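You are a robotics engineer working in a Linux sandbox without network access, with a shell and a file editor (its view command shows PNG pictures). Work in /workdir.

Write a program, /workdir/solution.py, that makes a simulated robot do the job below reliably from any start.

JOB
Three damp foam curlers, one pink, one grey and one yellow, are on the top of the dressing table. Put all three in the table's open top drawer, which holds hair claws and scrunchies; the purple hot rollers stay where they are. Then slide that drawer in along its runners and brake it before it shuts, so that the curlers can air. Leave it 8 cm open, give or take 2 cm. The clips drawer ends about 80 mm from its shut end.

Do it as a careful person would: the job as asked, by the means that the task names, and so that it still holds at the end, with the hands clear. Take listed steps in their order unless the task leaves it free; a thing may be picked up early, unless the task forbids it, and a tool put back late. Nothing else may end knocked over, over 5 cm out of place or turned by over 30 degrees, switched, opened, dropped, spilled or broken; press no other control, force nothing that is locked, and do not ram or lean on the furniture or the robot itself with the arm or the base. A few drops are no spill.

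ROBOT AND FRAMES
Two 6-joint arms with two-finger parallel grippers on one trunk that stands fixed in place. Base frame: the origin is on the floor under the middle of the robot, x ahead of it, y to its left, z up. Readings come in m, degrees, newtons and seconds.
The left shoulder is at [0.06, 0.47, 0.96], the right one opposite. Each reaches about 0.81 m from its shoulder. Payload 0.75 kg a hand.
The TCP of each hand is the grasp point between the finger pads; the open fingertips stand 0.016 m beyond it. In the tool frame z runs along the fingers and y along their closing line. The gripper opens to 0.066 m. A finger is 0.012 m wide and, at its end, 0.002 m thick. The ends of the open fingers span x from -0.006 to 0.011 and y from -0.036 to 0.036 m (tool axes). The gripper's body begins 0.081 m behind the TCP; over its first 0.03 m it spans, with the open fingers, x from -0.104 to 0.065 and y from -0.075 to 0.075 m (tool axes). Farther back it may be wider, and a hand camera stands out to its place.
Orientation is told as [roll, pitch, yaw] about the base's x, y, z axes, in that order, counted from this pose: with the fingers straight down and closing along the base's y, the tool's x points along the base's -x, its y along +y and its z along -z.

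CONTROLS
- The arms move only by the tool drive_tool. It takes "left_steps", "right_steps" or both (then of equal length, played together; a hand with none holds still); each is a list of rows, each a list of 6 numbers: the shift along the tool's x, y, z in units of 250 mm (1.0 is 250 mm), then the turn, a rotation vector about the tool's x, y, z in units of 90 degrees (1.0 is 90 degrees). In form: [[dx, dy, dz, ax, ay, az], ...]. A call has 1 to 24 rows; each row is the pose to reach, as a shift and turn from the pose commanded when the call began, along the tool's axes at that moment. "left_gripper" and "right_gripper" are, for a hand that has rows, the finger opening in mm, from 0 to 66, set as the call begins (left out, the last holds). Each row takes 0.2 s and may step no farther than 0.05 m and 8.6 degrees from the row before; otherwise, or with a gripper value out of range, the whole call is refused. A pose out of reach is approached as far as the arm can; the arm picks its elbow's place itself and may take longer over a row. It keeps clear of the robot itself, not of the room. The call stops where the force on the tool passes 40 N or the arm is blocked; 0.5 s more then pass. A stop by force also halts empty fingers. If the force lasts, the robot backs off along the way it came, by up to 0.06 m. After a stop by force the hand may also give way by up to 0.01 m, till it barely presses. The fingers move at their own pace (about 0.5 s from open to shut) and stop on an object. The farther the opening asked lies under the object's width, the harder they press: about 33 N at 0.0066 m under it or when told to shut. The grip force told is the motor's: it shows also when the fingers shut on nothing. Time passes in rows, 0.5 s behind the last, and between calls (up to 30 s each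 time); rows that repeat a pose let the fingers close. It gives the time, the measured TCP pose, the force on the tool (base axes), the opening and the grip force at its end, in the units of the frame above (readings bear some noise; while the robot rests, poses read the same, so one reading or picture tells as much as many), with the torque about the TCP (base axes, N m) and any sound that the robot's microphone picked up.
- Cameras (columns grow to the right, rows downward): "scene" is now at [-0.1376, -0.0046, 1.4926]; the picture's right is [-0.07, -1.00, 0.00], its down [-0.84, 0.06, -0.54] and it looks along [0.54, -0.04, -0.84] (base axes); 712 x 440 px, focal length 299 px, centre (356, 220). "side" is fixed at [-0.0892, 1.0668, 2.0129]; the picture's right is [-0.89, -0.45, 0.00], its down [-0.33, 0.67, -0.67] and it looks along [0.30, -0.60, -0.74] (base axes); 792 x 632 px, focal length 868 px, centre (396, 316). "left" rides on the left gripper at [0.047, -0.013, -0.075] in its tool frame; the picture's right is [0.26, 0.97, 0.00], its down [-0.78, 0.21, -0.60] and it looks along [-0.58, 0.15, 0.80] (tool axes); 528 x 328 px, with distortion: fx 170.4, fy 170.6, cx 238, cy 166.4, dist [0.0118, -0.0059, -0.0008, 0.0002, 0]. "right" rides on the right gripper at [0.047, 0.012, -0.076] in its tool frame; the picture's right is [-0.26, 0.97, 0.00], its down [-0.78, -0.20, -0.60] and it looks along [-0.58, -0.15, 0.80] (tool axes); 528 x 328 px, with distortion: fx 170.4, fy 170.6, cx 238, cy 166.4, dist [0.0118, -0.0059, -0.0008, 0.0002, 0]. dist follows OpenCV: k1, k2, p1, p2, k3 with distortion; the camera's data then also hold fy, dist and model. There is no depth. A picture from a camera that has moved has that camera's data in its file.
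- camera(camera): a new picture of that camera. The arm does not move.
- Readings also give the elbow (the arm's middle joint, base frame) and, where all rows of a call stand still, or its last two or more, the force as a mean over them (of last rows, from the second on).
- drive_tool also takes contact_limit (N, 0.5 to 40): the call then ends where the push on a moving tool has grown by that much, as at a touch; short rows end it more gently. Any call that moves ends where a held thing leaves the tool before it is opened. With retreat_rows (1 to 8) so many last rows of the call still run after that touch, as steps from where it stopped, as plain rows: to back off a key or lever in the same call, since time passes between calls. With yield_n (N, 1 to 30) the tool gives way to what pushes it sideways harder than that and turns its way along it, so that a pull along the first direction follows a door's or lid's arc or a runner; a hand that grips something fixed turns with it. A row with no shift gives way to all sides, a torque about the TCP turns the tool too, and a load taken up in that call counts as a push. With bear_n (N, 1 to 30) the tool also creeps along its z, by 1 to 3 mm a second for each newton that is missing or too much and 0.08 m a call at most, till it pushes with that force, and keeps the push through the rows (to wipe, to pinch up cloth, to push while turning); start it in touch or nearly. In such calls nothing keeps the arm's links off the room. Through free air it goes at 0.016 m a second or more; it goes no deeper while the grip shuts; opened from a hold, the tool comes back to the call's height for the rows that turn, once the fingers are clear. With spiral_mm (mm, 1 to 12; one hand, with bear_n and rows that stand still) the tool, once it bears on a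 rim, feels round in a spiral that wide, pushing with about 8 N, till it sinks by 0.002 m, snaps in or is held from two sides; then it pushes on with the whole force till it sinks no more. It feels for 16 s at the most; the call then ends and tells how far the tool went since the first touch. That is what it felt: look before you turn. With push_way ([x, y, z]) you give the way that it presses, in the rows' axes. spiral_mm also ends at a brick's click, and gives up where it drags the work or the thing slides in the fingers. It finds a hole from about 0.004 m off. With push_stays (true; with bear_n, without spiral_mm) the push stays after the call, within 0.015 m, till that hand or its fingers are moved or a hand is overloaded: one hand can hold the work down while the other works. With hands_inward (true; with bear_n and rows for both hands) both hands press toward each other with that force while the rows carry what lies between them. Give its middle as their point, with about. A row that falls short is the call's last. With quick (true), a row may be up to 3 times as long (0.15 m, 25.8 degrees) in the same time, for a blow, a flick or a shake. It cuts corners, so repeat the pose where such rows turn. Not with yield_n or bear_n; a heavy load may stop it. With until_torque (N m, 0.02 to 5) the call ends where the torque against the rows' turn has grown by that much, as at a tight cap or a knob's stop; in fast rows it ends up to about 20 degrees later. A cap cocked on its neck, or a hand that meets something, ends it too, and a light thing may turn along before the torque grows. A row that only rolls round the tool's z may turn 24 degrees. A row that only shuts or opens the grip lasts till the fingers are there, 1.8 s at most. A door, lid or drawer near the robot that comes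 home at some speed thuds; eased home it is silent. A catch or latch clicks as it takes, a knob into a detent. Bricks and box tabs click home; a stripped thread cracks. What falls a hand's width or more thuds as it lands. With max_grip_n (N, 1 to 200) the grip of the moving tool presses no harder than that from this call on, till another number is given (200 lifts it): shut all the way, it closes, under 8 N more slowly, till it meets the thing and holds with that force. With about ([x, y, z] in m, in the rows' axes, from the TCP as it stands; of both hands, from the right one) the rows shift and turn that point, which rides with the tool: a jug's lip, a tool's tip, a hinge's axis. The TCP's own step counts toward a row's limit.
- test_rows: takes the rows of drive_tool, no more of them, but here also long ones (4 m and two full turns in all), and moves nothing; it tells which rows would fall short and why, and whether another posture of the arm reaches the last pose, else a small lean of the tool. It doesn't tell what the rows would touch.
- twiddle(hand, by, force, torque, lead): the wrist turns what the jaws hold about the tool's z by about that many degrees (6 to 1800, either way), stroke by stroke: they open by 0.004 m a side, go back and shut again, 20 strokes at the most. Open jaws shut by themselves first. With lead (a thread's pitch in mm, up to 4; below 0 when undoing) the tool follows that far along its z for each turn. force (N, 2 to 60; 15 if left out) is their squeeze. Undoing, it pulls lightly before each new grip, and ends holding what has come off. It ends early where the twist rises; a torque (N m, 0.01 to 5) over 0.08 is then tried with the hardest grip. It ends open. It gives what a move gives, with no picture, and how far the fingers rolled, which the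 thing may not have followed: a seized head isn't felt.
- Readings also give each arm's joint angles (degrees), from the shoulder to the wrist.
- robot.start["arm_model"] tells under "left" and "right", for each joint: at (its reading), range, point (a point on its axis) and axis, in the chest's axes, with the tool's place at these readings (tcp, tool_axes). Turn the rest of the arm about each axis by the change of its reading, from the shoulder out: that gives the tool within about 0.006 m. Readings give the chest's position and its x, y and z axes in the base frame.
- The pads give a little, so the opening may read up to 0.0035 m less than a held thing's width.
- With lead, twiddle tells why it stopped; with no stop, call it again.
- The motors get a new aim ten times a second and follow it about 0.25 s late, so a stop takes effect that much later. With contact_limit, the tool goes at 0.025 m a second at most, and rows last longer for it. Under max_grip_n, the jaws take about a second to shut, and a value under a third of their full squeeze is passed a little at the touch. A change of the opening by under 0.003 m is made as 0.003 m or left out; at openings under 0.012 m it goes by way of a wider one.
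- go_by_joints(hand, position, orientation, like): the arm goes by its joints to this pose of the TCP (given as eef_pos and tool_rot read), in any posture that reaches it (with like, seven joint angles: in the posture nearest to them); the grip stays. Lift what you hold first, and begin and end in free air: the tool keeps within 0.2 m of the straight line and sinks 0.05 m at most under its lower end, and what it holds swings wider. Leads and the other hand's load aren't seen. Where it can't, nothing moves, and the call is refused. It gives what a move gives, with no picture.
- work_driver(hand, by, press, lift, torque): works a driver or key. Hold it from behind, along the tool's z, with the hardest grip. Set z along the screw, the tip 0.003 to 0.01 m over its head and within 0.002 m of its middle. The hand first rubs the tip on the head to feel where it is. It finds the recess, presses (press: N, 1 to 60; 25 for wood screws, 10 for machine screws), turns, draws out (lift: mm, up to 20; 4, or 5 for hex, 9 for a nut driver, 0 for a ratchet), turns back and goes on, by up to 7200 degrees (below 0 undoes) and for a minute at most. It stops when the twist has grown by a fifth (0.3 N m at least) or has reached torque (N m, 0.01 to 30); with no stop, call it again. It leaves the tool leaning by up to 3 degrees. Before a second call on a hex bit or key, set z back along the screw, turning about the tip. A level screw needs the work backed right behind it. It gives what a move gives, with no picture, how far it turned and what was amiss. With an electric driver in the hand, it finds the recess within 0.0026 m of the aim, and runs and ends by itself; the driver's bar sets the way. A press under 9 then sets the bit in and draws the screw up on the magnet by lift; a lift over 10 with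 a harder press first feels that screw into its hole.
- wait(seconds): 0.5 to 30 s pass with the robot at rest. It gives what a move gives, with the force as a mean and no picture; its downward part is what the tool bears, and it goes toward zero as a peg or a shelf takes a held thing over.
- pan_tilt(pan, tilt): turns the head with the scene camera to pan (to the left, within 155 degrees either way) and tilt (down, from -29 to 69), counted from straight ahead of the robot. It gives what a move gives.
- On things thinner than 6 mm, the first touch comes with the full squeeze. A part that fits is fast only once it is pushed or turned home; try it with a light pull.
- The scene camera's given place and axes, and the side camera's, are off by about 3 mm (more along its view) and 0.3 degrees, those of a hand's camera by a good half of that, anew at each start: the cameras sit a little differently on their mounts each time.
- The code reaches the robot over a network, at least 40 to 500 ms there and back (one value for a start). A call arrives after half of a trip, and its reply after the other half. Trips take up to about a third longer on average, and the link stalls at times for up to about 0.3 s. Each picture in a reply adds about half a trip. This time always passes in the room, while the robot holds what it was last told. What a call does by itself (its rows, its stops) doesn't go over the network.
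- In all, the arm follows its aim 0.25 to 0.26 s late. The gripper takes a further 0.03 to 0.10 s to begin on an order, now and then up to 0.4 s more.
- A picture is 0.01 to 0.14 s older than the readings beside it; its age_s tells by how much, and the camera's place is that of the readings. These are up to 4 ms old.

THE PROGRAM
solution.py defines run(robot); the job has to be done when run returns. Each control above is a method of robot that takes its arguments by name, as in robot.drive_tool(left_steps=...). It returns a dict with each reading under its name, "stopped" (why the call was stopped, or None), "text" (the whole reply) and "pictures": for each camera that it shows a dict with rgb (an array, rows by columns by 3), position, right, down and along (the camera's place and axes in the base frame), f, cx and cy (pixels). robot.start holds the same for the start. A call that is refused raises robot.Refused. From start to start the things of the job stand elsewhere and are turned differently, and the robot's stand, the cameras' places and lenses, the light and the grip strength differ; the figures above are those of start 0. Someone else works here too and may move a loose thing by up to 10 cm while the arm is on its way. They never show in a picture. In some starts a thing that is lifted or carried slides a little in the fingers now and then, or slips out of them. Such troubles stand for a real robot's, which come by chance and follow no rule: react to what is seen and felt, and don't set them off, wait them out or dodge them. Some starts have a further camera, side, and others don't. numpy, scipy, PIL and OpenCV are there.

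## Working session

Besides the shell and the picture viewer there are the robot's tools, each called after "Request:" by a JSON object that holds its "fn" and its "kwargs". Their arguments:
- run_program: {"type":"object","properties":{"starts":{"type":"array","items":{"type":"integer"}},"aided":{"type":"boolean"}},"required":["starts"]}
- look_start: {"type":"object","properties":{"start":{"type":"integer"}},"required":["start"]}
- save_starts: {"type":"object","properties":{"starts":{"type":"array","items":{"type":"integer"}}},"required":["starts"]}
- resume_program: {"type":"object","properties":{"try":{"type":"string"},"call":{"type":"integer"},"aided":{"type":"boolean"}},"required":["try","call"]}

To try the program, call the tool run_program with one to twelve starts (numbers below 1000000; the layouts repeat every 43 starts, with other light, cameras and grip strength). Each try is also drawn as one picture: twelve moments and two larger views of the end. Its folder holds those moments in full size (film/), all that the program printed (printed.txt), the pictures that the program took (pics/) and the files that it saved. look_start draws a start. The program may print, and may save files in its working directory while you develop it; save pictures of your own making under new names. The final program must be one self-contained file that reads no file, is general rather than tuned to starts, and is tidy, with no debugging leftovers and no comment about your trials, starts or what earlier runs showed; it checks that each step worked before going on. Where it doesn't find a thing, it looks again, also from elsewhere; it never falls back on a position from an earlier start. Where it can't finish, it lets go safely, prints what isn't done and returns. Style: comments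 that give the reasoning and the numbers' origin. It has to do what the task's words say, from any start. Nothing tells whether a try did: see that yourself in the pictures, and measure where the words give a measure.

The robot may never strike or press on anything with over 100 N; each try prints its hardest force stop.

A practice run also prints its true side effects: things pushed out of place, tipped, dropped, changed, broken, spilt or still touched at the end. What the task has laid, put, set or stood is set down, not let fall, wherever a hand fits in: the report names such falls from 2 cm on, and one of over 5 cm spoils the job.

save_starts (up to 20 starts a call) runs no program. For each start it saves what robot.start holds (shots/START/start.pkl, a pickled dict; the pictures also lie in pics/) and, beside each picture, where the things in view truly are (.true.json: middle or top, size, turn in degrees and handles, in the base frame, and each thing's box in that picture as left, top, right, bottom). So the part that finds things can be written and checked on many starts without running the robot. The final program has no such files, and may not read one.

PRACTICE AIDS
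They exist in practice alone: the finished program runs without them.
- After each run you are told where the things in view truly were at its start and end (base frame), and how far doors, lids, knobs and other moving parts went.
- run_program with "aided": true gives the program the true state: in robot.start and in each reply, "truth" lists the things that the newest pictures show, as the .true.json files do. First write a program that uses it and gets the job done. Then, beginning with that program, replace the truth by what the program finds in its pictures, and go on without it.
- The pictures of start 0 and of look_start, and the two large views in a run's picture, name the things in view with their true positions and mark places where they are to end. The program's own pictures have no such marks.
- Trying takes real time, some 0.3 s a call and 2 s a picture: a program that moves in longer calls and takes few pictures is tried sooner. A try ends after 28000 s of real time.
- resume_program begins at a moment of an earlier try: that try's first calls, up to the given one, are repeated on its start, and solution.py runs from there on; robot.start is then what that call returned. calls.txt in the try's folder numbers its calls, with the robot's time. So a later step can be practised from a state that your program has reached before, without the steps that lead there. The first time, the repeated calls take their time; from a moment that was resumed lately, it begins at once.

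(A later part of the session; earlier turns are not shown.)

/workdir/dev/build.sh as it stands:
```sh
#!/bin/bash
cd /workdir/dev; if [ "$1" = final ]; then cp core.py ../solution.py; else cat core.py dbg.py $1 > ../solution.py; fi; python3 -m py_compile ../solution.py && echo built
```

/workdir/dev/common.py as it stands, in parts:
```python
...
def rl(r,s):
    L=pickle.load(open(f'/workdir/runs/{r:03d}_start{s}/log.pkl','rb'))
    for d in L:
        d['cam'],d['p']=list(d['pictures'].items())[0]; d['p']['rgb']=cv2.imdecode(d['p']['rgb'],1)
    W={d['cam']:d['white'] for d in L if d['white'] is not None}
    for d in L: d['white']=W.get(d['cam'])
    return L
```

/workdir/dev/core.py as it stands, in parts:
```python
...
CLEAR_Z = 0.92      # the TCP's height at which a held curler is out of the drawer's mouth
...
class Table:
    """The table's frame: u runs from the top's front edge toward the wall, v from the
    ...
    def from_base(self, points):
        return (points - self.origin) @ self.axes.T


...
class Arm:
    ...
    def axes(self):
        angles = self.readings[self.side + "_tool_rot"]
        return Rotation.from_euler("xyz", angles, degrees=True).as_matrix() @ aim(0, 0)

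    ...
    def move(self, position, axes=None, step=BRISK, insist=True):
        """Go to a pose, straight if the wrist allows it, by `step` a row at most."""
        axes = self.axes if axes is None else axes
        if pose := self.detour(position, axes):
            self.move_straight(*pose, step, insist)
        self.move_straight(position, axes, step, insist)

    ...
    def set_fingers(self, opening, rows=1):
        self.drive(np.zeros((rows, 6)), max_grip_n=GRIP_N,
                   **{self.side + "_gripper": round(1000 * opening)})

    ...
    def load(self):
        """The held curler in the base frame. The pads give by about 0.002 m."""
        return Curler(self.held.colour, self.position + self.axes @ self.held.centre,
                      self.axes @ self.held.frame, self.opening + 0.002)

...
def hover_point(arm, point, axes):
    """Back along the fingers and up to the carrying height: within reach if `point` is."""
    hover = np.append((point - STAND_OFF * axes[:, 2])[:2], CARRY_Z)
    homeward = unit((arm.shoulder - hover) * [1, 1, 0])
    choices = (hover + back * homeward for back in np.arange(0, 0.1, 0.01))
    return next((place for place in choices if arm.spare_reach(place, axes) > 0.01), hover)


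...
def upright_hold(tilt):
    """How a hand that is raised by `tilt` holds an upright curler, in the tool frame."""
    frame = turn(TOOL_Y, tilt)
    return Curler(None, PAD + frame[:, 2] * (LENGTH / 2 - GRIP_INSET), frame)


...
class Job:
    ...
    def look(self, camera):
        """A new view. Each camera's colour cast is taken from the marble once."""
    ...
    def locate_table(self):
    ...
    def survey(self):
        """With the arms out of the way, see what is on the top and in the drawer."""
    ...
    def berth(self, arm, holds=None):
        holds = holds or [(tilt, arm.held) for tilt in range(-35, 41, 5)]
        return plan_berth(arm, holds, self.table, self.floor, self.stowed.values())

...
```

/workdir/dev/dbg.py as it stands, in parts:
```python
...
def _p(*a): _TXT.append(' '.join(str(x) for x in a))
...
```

```bash
cd /workdir/dev; cat > x8.py <<'EOF'

# experiment: descend through the mouth in short steps
def _run(robot):
    j=Job(robot); j.table=Table(.4921,-.1493,-4.4,.2083)
    a=min(j.arms,key=lambda a:a.opening); p=a.position; ax=a.axes
    for z in (.843,.82,.80,.78,.77,.76,.75,.74,.73,.72):
        try: a.move(np.append(p[:2],z),ax,step=.008,insist=False)
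        except Stopped as e: _p(e); break
        _p('  torque',j.table.axes@j.readings[a.side+'_ft_torque'],'force',j.table.axes@j.readings[a.side+'_ft_force'])
        if z in (.843,.80,.76): j.look('scene'); j.look(a.side); _p([(j.table.from_base(t['centre'])*1000,t['tilt']) for t in _S['truth'] if t['name']=='foam curler'])
    j.look('scene'); j.look('side')
    print('\n'.join(l[:170] for l in _TXT))
EOF
./build.sh x8.py
```

```text
built
```

Request:
{"fn": "resume_program", "kwargs": {"try": "035_start224371", "call": 42, "aided": true}}

```text
start 224371: the program ran to its end; ended at 84 s after 15 calls; force stops 1, the hardest at 51 N; side effects: curler is still touched; dresser clips is still touched; picture: runs/040_start224371/film.png
truly, at the start (base frame, m): foam curler middle [0.701, 0.138, 0.891], turned 22.0 degrees; clips drawer top [0.566, -0.16, 0.665], turned -94.0 degrees; foam curler middle [0.576, 0.235, 0.891], turned 80.0 degrees; foam curler middle [0.656, 0.306, 0.891], turned -97.0 degrees; clips drawer middle [0.498, -0.155, 0.699], slid to 0.21 (shut 0.0, open 0.385); makeup brush middle [0.565, -0.051, 0.866], turned -94.0 degrees; nail polish cap middle [0.582, -0.231, 0.902], turned -94.0 degrees; nail polish bottle middle [0.582, -0.231, 0.879], turned -94.0 degrees; scrunchie middle [0.387, -0.072, 0.675], turned -96.0 degrees; scrunchie middle [0.377, -0.173, 0.675], turned -91.0 degrees; hair claw middle [0.385, 0.017, 0.688], turned -99.0 degrees; hair claw jaw middle [0.426, 0.014, 0.68], turned to -0.0 degrees (shut 0.0, open 42.0); hair claw middle [0.444, 0.014, 0.688], turned -93.0 degrees
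truly, at the end (base frame, m): foam curler middle [0.701, 0.138, 0.891], turned 22.0 degrees; clips drawer top [0.566, -0.16, 0.665], turned -94.0 degrees; foam curler middle [0.423, -0.094, 0.76], turned -117.0 degrees; foam curler middle [0.656, 0.306, 0.891], turned -97.0 degrees; clips drawer middle [0.498, -0.155, 0.699], slid to 0.21 (shut 0.0, open 0.385); scrunchie middle [0.387, -0.072, 0.675], turned -96.0 degrees; scrunchie middle [0.487, -0.079, 0.675], turned -98.0 degrees; scrunchie middle [0.378, -0.173, 0.675], turned -91.0 degrees; hair claw jaw middle [0.426, 0.014, 0.68], turned to -0.0 degrees (shut 0.0, open 42.0); hair claw middle [0.444, 0.014, 0.688], turned -93.0 degrees; hair claw middle [0.385, 0.017, 0.688], turned -99.0 degrees; hair claw jaw middle [0.49, 0.009, 0.68], turned to -0.0 degrees (shut 0.0, open 42.0); hair claw middle [0.509, 0.009, 0.688], turned -89.0 degrees; makeup brush middle [0.565, -0.051, 0.866], turned -94.0 degrees; hair claw jaw middle [0.553, 0.005, 0.68], turned to -0.0 degrees (shut 0.0, open 42.0); scrunchie middle [0.587, -0.087, 0.675], turned -92.0 degrees
truly, parts that move: clips drawer slides from 0 (shut) to 385 (open) mm: 210 at the start, 210 to 210 on the way, 210 at the end; hair claw jaw turns from 0 (shut) to 42 (open) degrees: -0 at the start, -0 to -0 on the way, -0 at the end; hair claw jaw turns from 0 (shut) to 42 (open) degrees: -0 at the start, -0 to -0 on the way, -0 at the end; hair claw jaw turns from 0 (shut) to 42 (open) degrees: -0 at the start, -0 to -0 on the way, -0 at the end; hair claw jaw turns from 0 (shut) to 42 (open) degrees: -0 at the start, -0 to -0 on the way, -0 at the end; hair claw jaw turns from 0 (shut) to 42 (open) degrees: -0 at the start, -0 to -0 on the way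, -0 at the end; hair claw jaw turns from 0 (shut) to 42 (open) degrees: -0 at the start, -0 to -0 on the way, -0 at the end
76.0 r _run<run at [-71  33 842] err [ 1.  -1.6  0.6] 0deg F [2 4 5] op 0.0203 q [ 48  33  84 -13  54 -30] 
  torque [-0.2  0.2 -0.1] force [2.4 4.3 5.6]
  [pic 0 scene] 
  [pic 1 right] 
[(array([186.2, 302.5, 891. ]), 0), (array([-70.6,  43. , 830. ]), 163), (array([128.5, 466.5, 891. ]), 0)]
77.7 r _run<run at [-72  32 817] err [2.4 0.7 2.2] 0deg F [-2 -2  4] op 0.0203 q [ 48  35  85 -13  51 -29] 
  torque [-0.1 -0.   0. ] force [-2.7 -2.7  4. ]
78.9 r _run<run at [-72  36 801] err [-1.8 -1.2 -1. ] 1deg F [3 4 5] op 0.0203 q [ 49  37  85 -14  48 -28] 
  torque [-0.3  0.2 -0.1] force [3.6 4.3 5.8]
  [pic 2 scene] 
  [pic 3 right] 
[(array([186.2, 302.5, 891. ]), 0), (array([-72.9,  46.8, 788. ]), 163), (array([128.5, 466.5, 891. ]), 0)]
80.5 r _run<run at [-73  34 780] err [-0.2  0.2 -0.8] 0deg F [3 3 5] op 0.0203 q [ 49  40  86 -14  46 -27] 
  torque [-0.3  0.2 -0.1] force [3.1 4.  5.4]
81.6 r _run<run at [-73  35 771] err [-0.6  0.2 -2. ] 0deg F [ 0 -1  8] op 0.0203 q [ 49  41  86 -14  45 -27] 
  torque [-0.2  0.3  0. ] force [-0.2 -1.1  8. ]
82.6 r _run<run at [-72  37 772] err [ -2.5  -3.2 -11.8] 1deg F [-9 -9 25] op 0.0203 q [ 49  41  86 -14  44 -28] 
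  torque [0.3 2.  0.6] force [ -8.7 -10.4  25. ]
  [pic 4 scene] 
  [pic 5 right] 
[(array([186.2, 302.5, 891. ]), 0), (array([-73.9,  46.8, 759. ]), 163), (array([128.5, 466.5, 891. ]), 0)]
84.0 r _run<run at [-72  39 772] err [ -4.8  -5.9 -21.9] 2deg F [0 0 1] op 0.0203 q [ 49  41  86 -14  44 -29] row 4 (right hand): the force on the tool passed its limit a
the right arm was stopped in row 4 (right hand): the force on the tool passed its limit at 51 N (the readings are from after the stop); the commanded pose is now the meas
  [pic 6 scene] 
  [pic 7 side]
```

```bash
cd /workdir/dev; python3 - <<'EOF'
from common import *
L=rl(40,224371)
A=[]
for d in L:
    a=d['p']['rgb'][...,::-1]
    if d['cam']=='scene': a=a[170:334,300:564]
    if d['cam']=='side': a=a[150:400,350:752]
    A.append(cv2.resize(a,(528,328),interpolation=cv2.INTER_CUBIC))
while len(A)%3: A.append(A[0]*0)
cv2.imwrite('v/a.png',np.vstack([np.hstack(A[k:k+3]) for k in range(0,len(A),3)]))
EOF
```

```text
(no output)
```

View /workdir/dev/v/a.png

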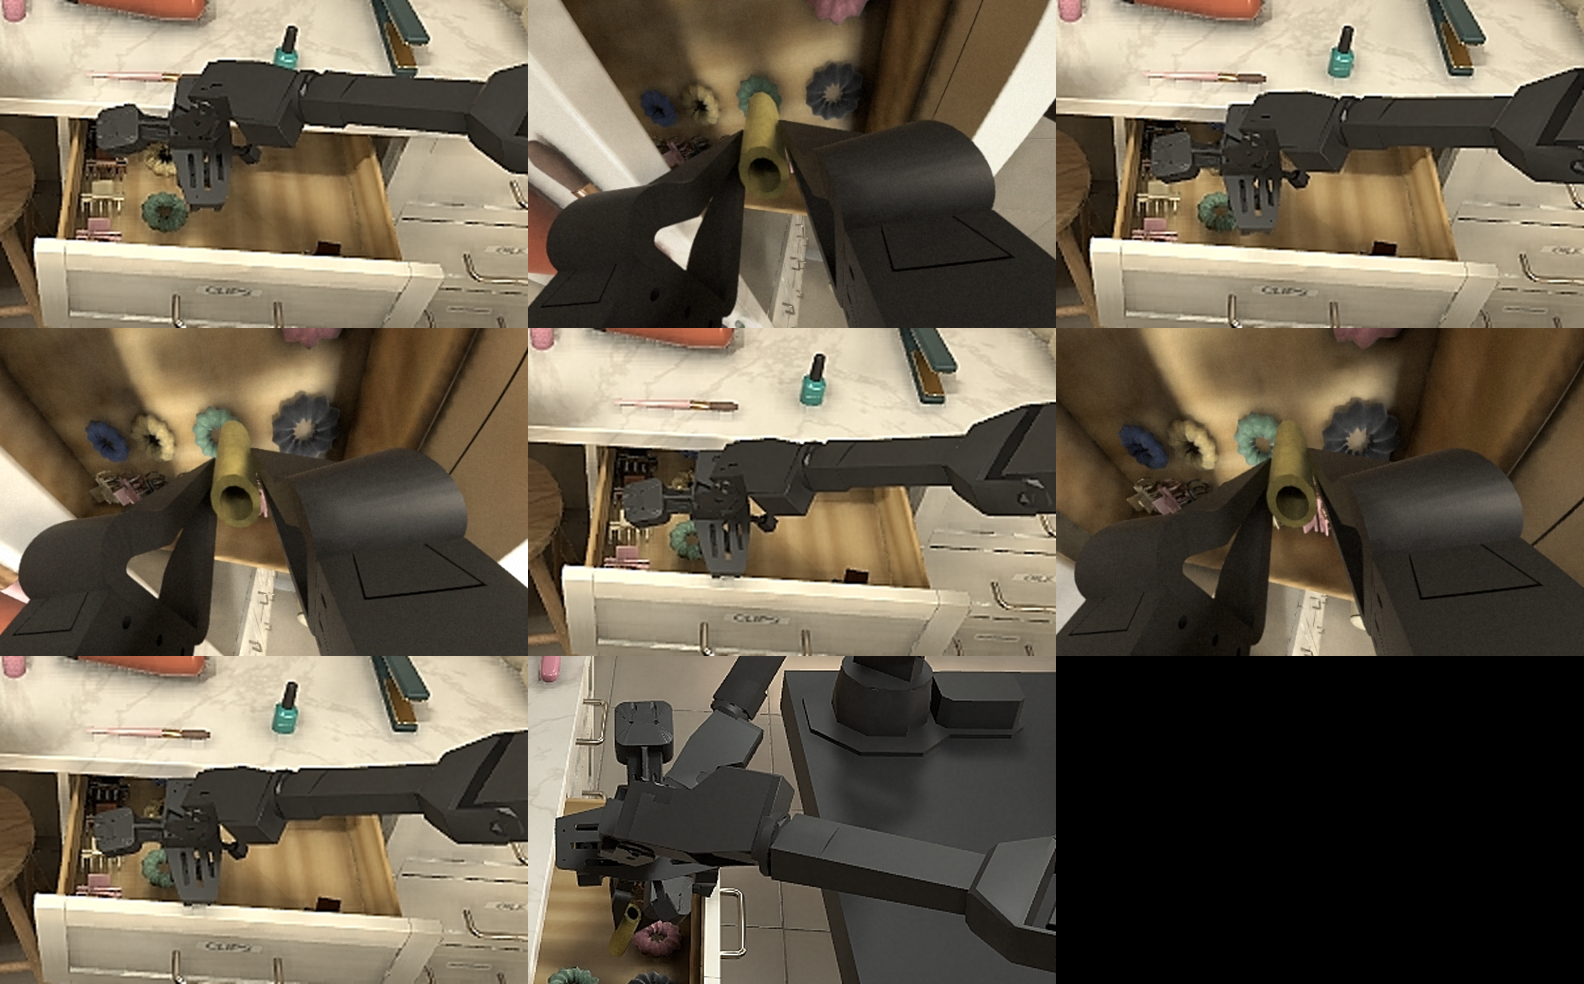

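```bash
cd /workdir/dev; python3 - <<'EOF'
import pickle,glob,numpy as np
np.set_printoptions(precision=2,suppress=True,linewidth=200)
R=[]
for f in sorted(glob.glob('../runs/034_*/log.pkl')+glob.glob('../runs/029_*/log.pkl')):
    for d in pickle.load(open(f,'rb')):
        if 'measure_opening' in d['tag']: continue
        for s in ('left','right'):
            R.append((np.linalg.norm(d[s+'_ft_force']),np.linalg.norm(d[s+'_ft_torque']),d[s+'_ft_force'],d[s+'_ft_torque'],d['tag'],np.int32(d[s+'_joint angles'])))
R.sort(key=lambda r:-r[0])
for r in R[:12]: print(np.round(r[:2],2),*r[2:])
T=np.array([r[1] for r in R]); print(len(T),np.quantile(T,[.5,.9,.99,1]))
EOF
```

```text
[36.34  0.39] [-32.3, 16.5, -2.2] [-0.21, -0.33, -0.03] look<close_in [26 55  0 40  0 44  0]
[33.04  0.37] [-29.8, 13.8, -3.6] [-0.09, -0.36, 0.04] look<close_in [26 50  0 46  0 43 -1]
[32.88  0.36] [-31.7, 8.7, -0.6] [-0.18, -0.31, -0.01] look<close_in [17 56  0 39  1 33 -1]
[31.98  0.34] [-30.1, 10.8, 0.3] [-0.18, -0.29, -0.03] look<close_in [19 56  0 43  0 30  0]
[31.1   0.38] [-30.2, 7.3, -1.3] [-0.08, -0.37, -0.04] look<close_in [12 49  0 50  0 40  0]
[30.33  0.33] [-20.9, 20.1, -8.9] [-0.16, -0.28, 0.06] look<line_up [ 44  35   0  49   7  68 -45]
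[30.22  0.42] [21.6, 20.2, 6.2] [-0.27, 0.3, -0.1] look<line_up [ 42  30   0  57  -7  83 -53]
[30.05  0.36] [-28.7, 8.9, -0.6] [-0.17, -0.31, 0.04] look<close_in [17 51  0 48  1 31 -1]
[29.87  0.23] [-28.9, 6.9, -3.1] [-0.11, -0.2, 0.0] look<close_in [12 45  0 54  0 40  0]
[29.59  0.41] [-25.8, 14.4, -1.6] [-0.19, -0.36, -0.01] look<close_in [31 47  0 52  0 44  0]
[28.87  0.33] [-25.3, 13.9, -0.4] [-0.08, -0.32, -0.04] look<close_in [28 49  0 52 -2 29  2]
[28.85  0.42] [-15.3, -24.0, -4.7] [0.38, -0.15, 0.09] look<line_up [ 56  35   0  45 -10  91 -36]
940 [0.38 0.45 0.49 0.52]
```

```bash
cd /workdir/dev; cat > x9.py <<'EOF'

# experiment: the free play of the hand in the drawer's mouth
def _run(robot):
    j=Job(robot); j.locate_table(); j.search=lambda: None; j.survey(); T=j.table
    B=[(j.berth(a,[(t,upright_hold(t)) for t in ((25,30) if a.side=='left' else range(0,26,5))]),a) for a in j.arms]
    b,a=max([x for x in B if x[0]],key=lambda x:x[0].score)
    a.set_fingers(.02); p=b.position; ax=b.axes
    a.move(hover_point(a,np.append(p[:2],CLEAR_Z),ax),ax); a.move(np.append(p[:2],CLEAR_Z),ax); a.move(np.append(p[:2],.843),ax,step=.02)
    tq=lambda: float(T.leftward@j.readings[a.side+'_ft_torque'])
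    o=[]
    for z in (.82,.80,.785,.777,.769,.761,.753,.745):
        a.move(np.append(p[:2],z),ax,step=.008); o.append(round(tq(),1))
        if abs(tq())>.8: print('touch on entry',z,o); break
    else:
        for s in (1,-1):
            w=[]
            for d in np.arange(.003,.03,.003):
                a.move(np.append(p[:2],.745)+s*d*T.inward,ax,step=.004); w.append((int(round((a.position-p)@T.inward*1000)),round(tq(),1)))
                if abs(tq())>.7: break
            print(a.side,b.tilt,'gap %.0f'%(T.gap*1000),w[-4:])
        a.move(np.append(p[:2],.745),ax,step=.004)
    a.move(np.append(p[:2],CLEAR_Z),ax,step=.02)
EOF
./build.sh x9.py
```

```text
built
```

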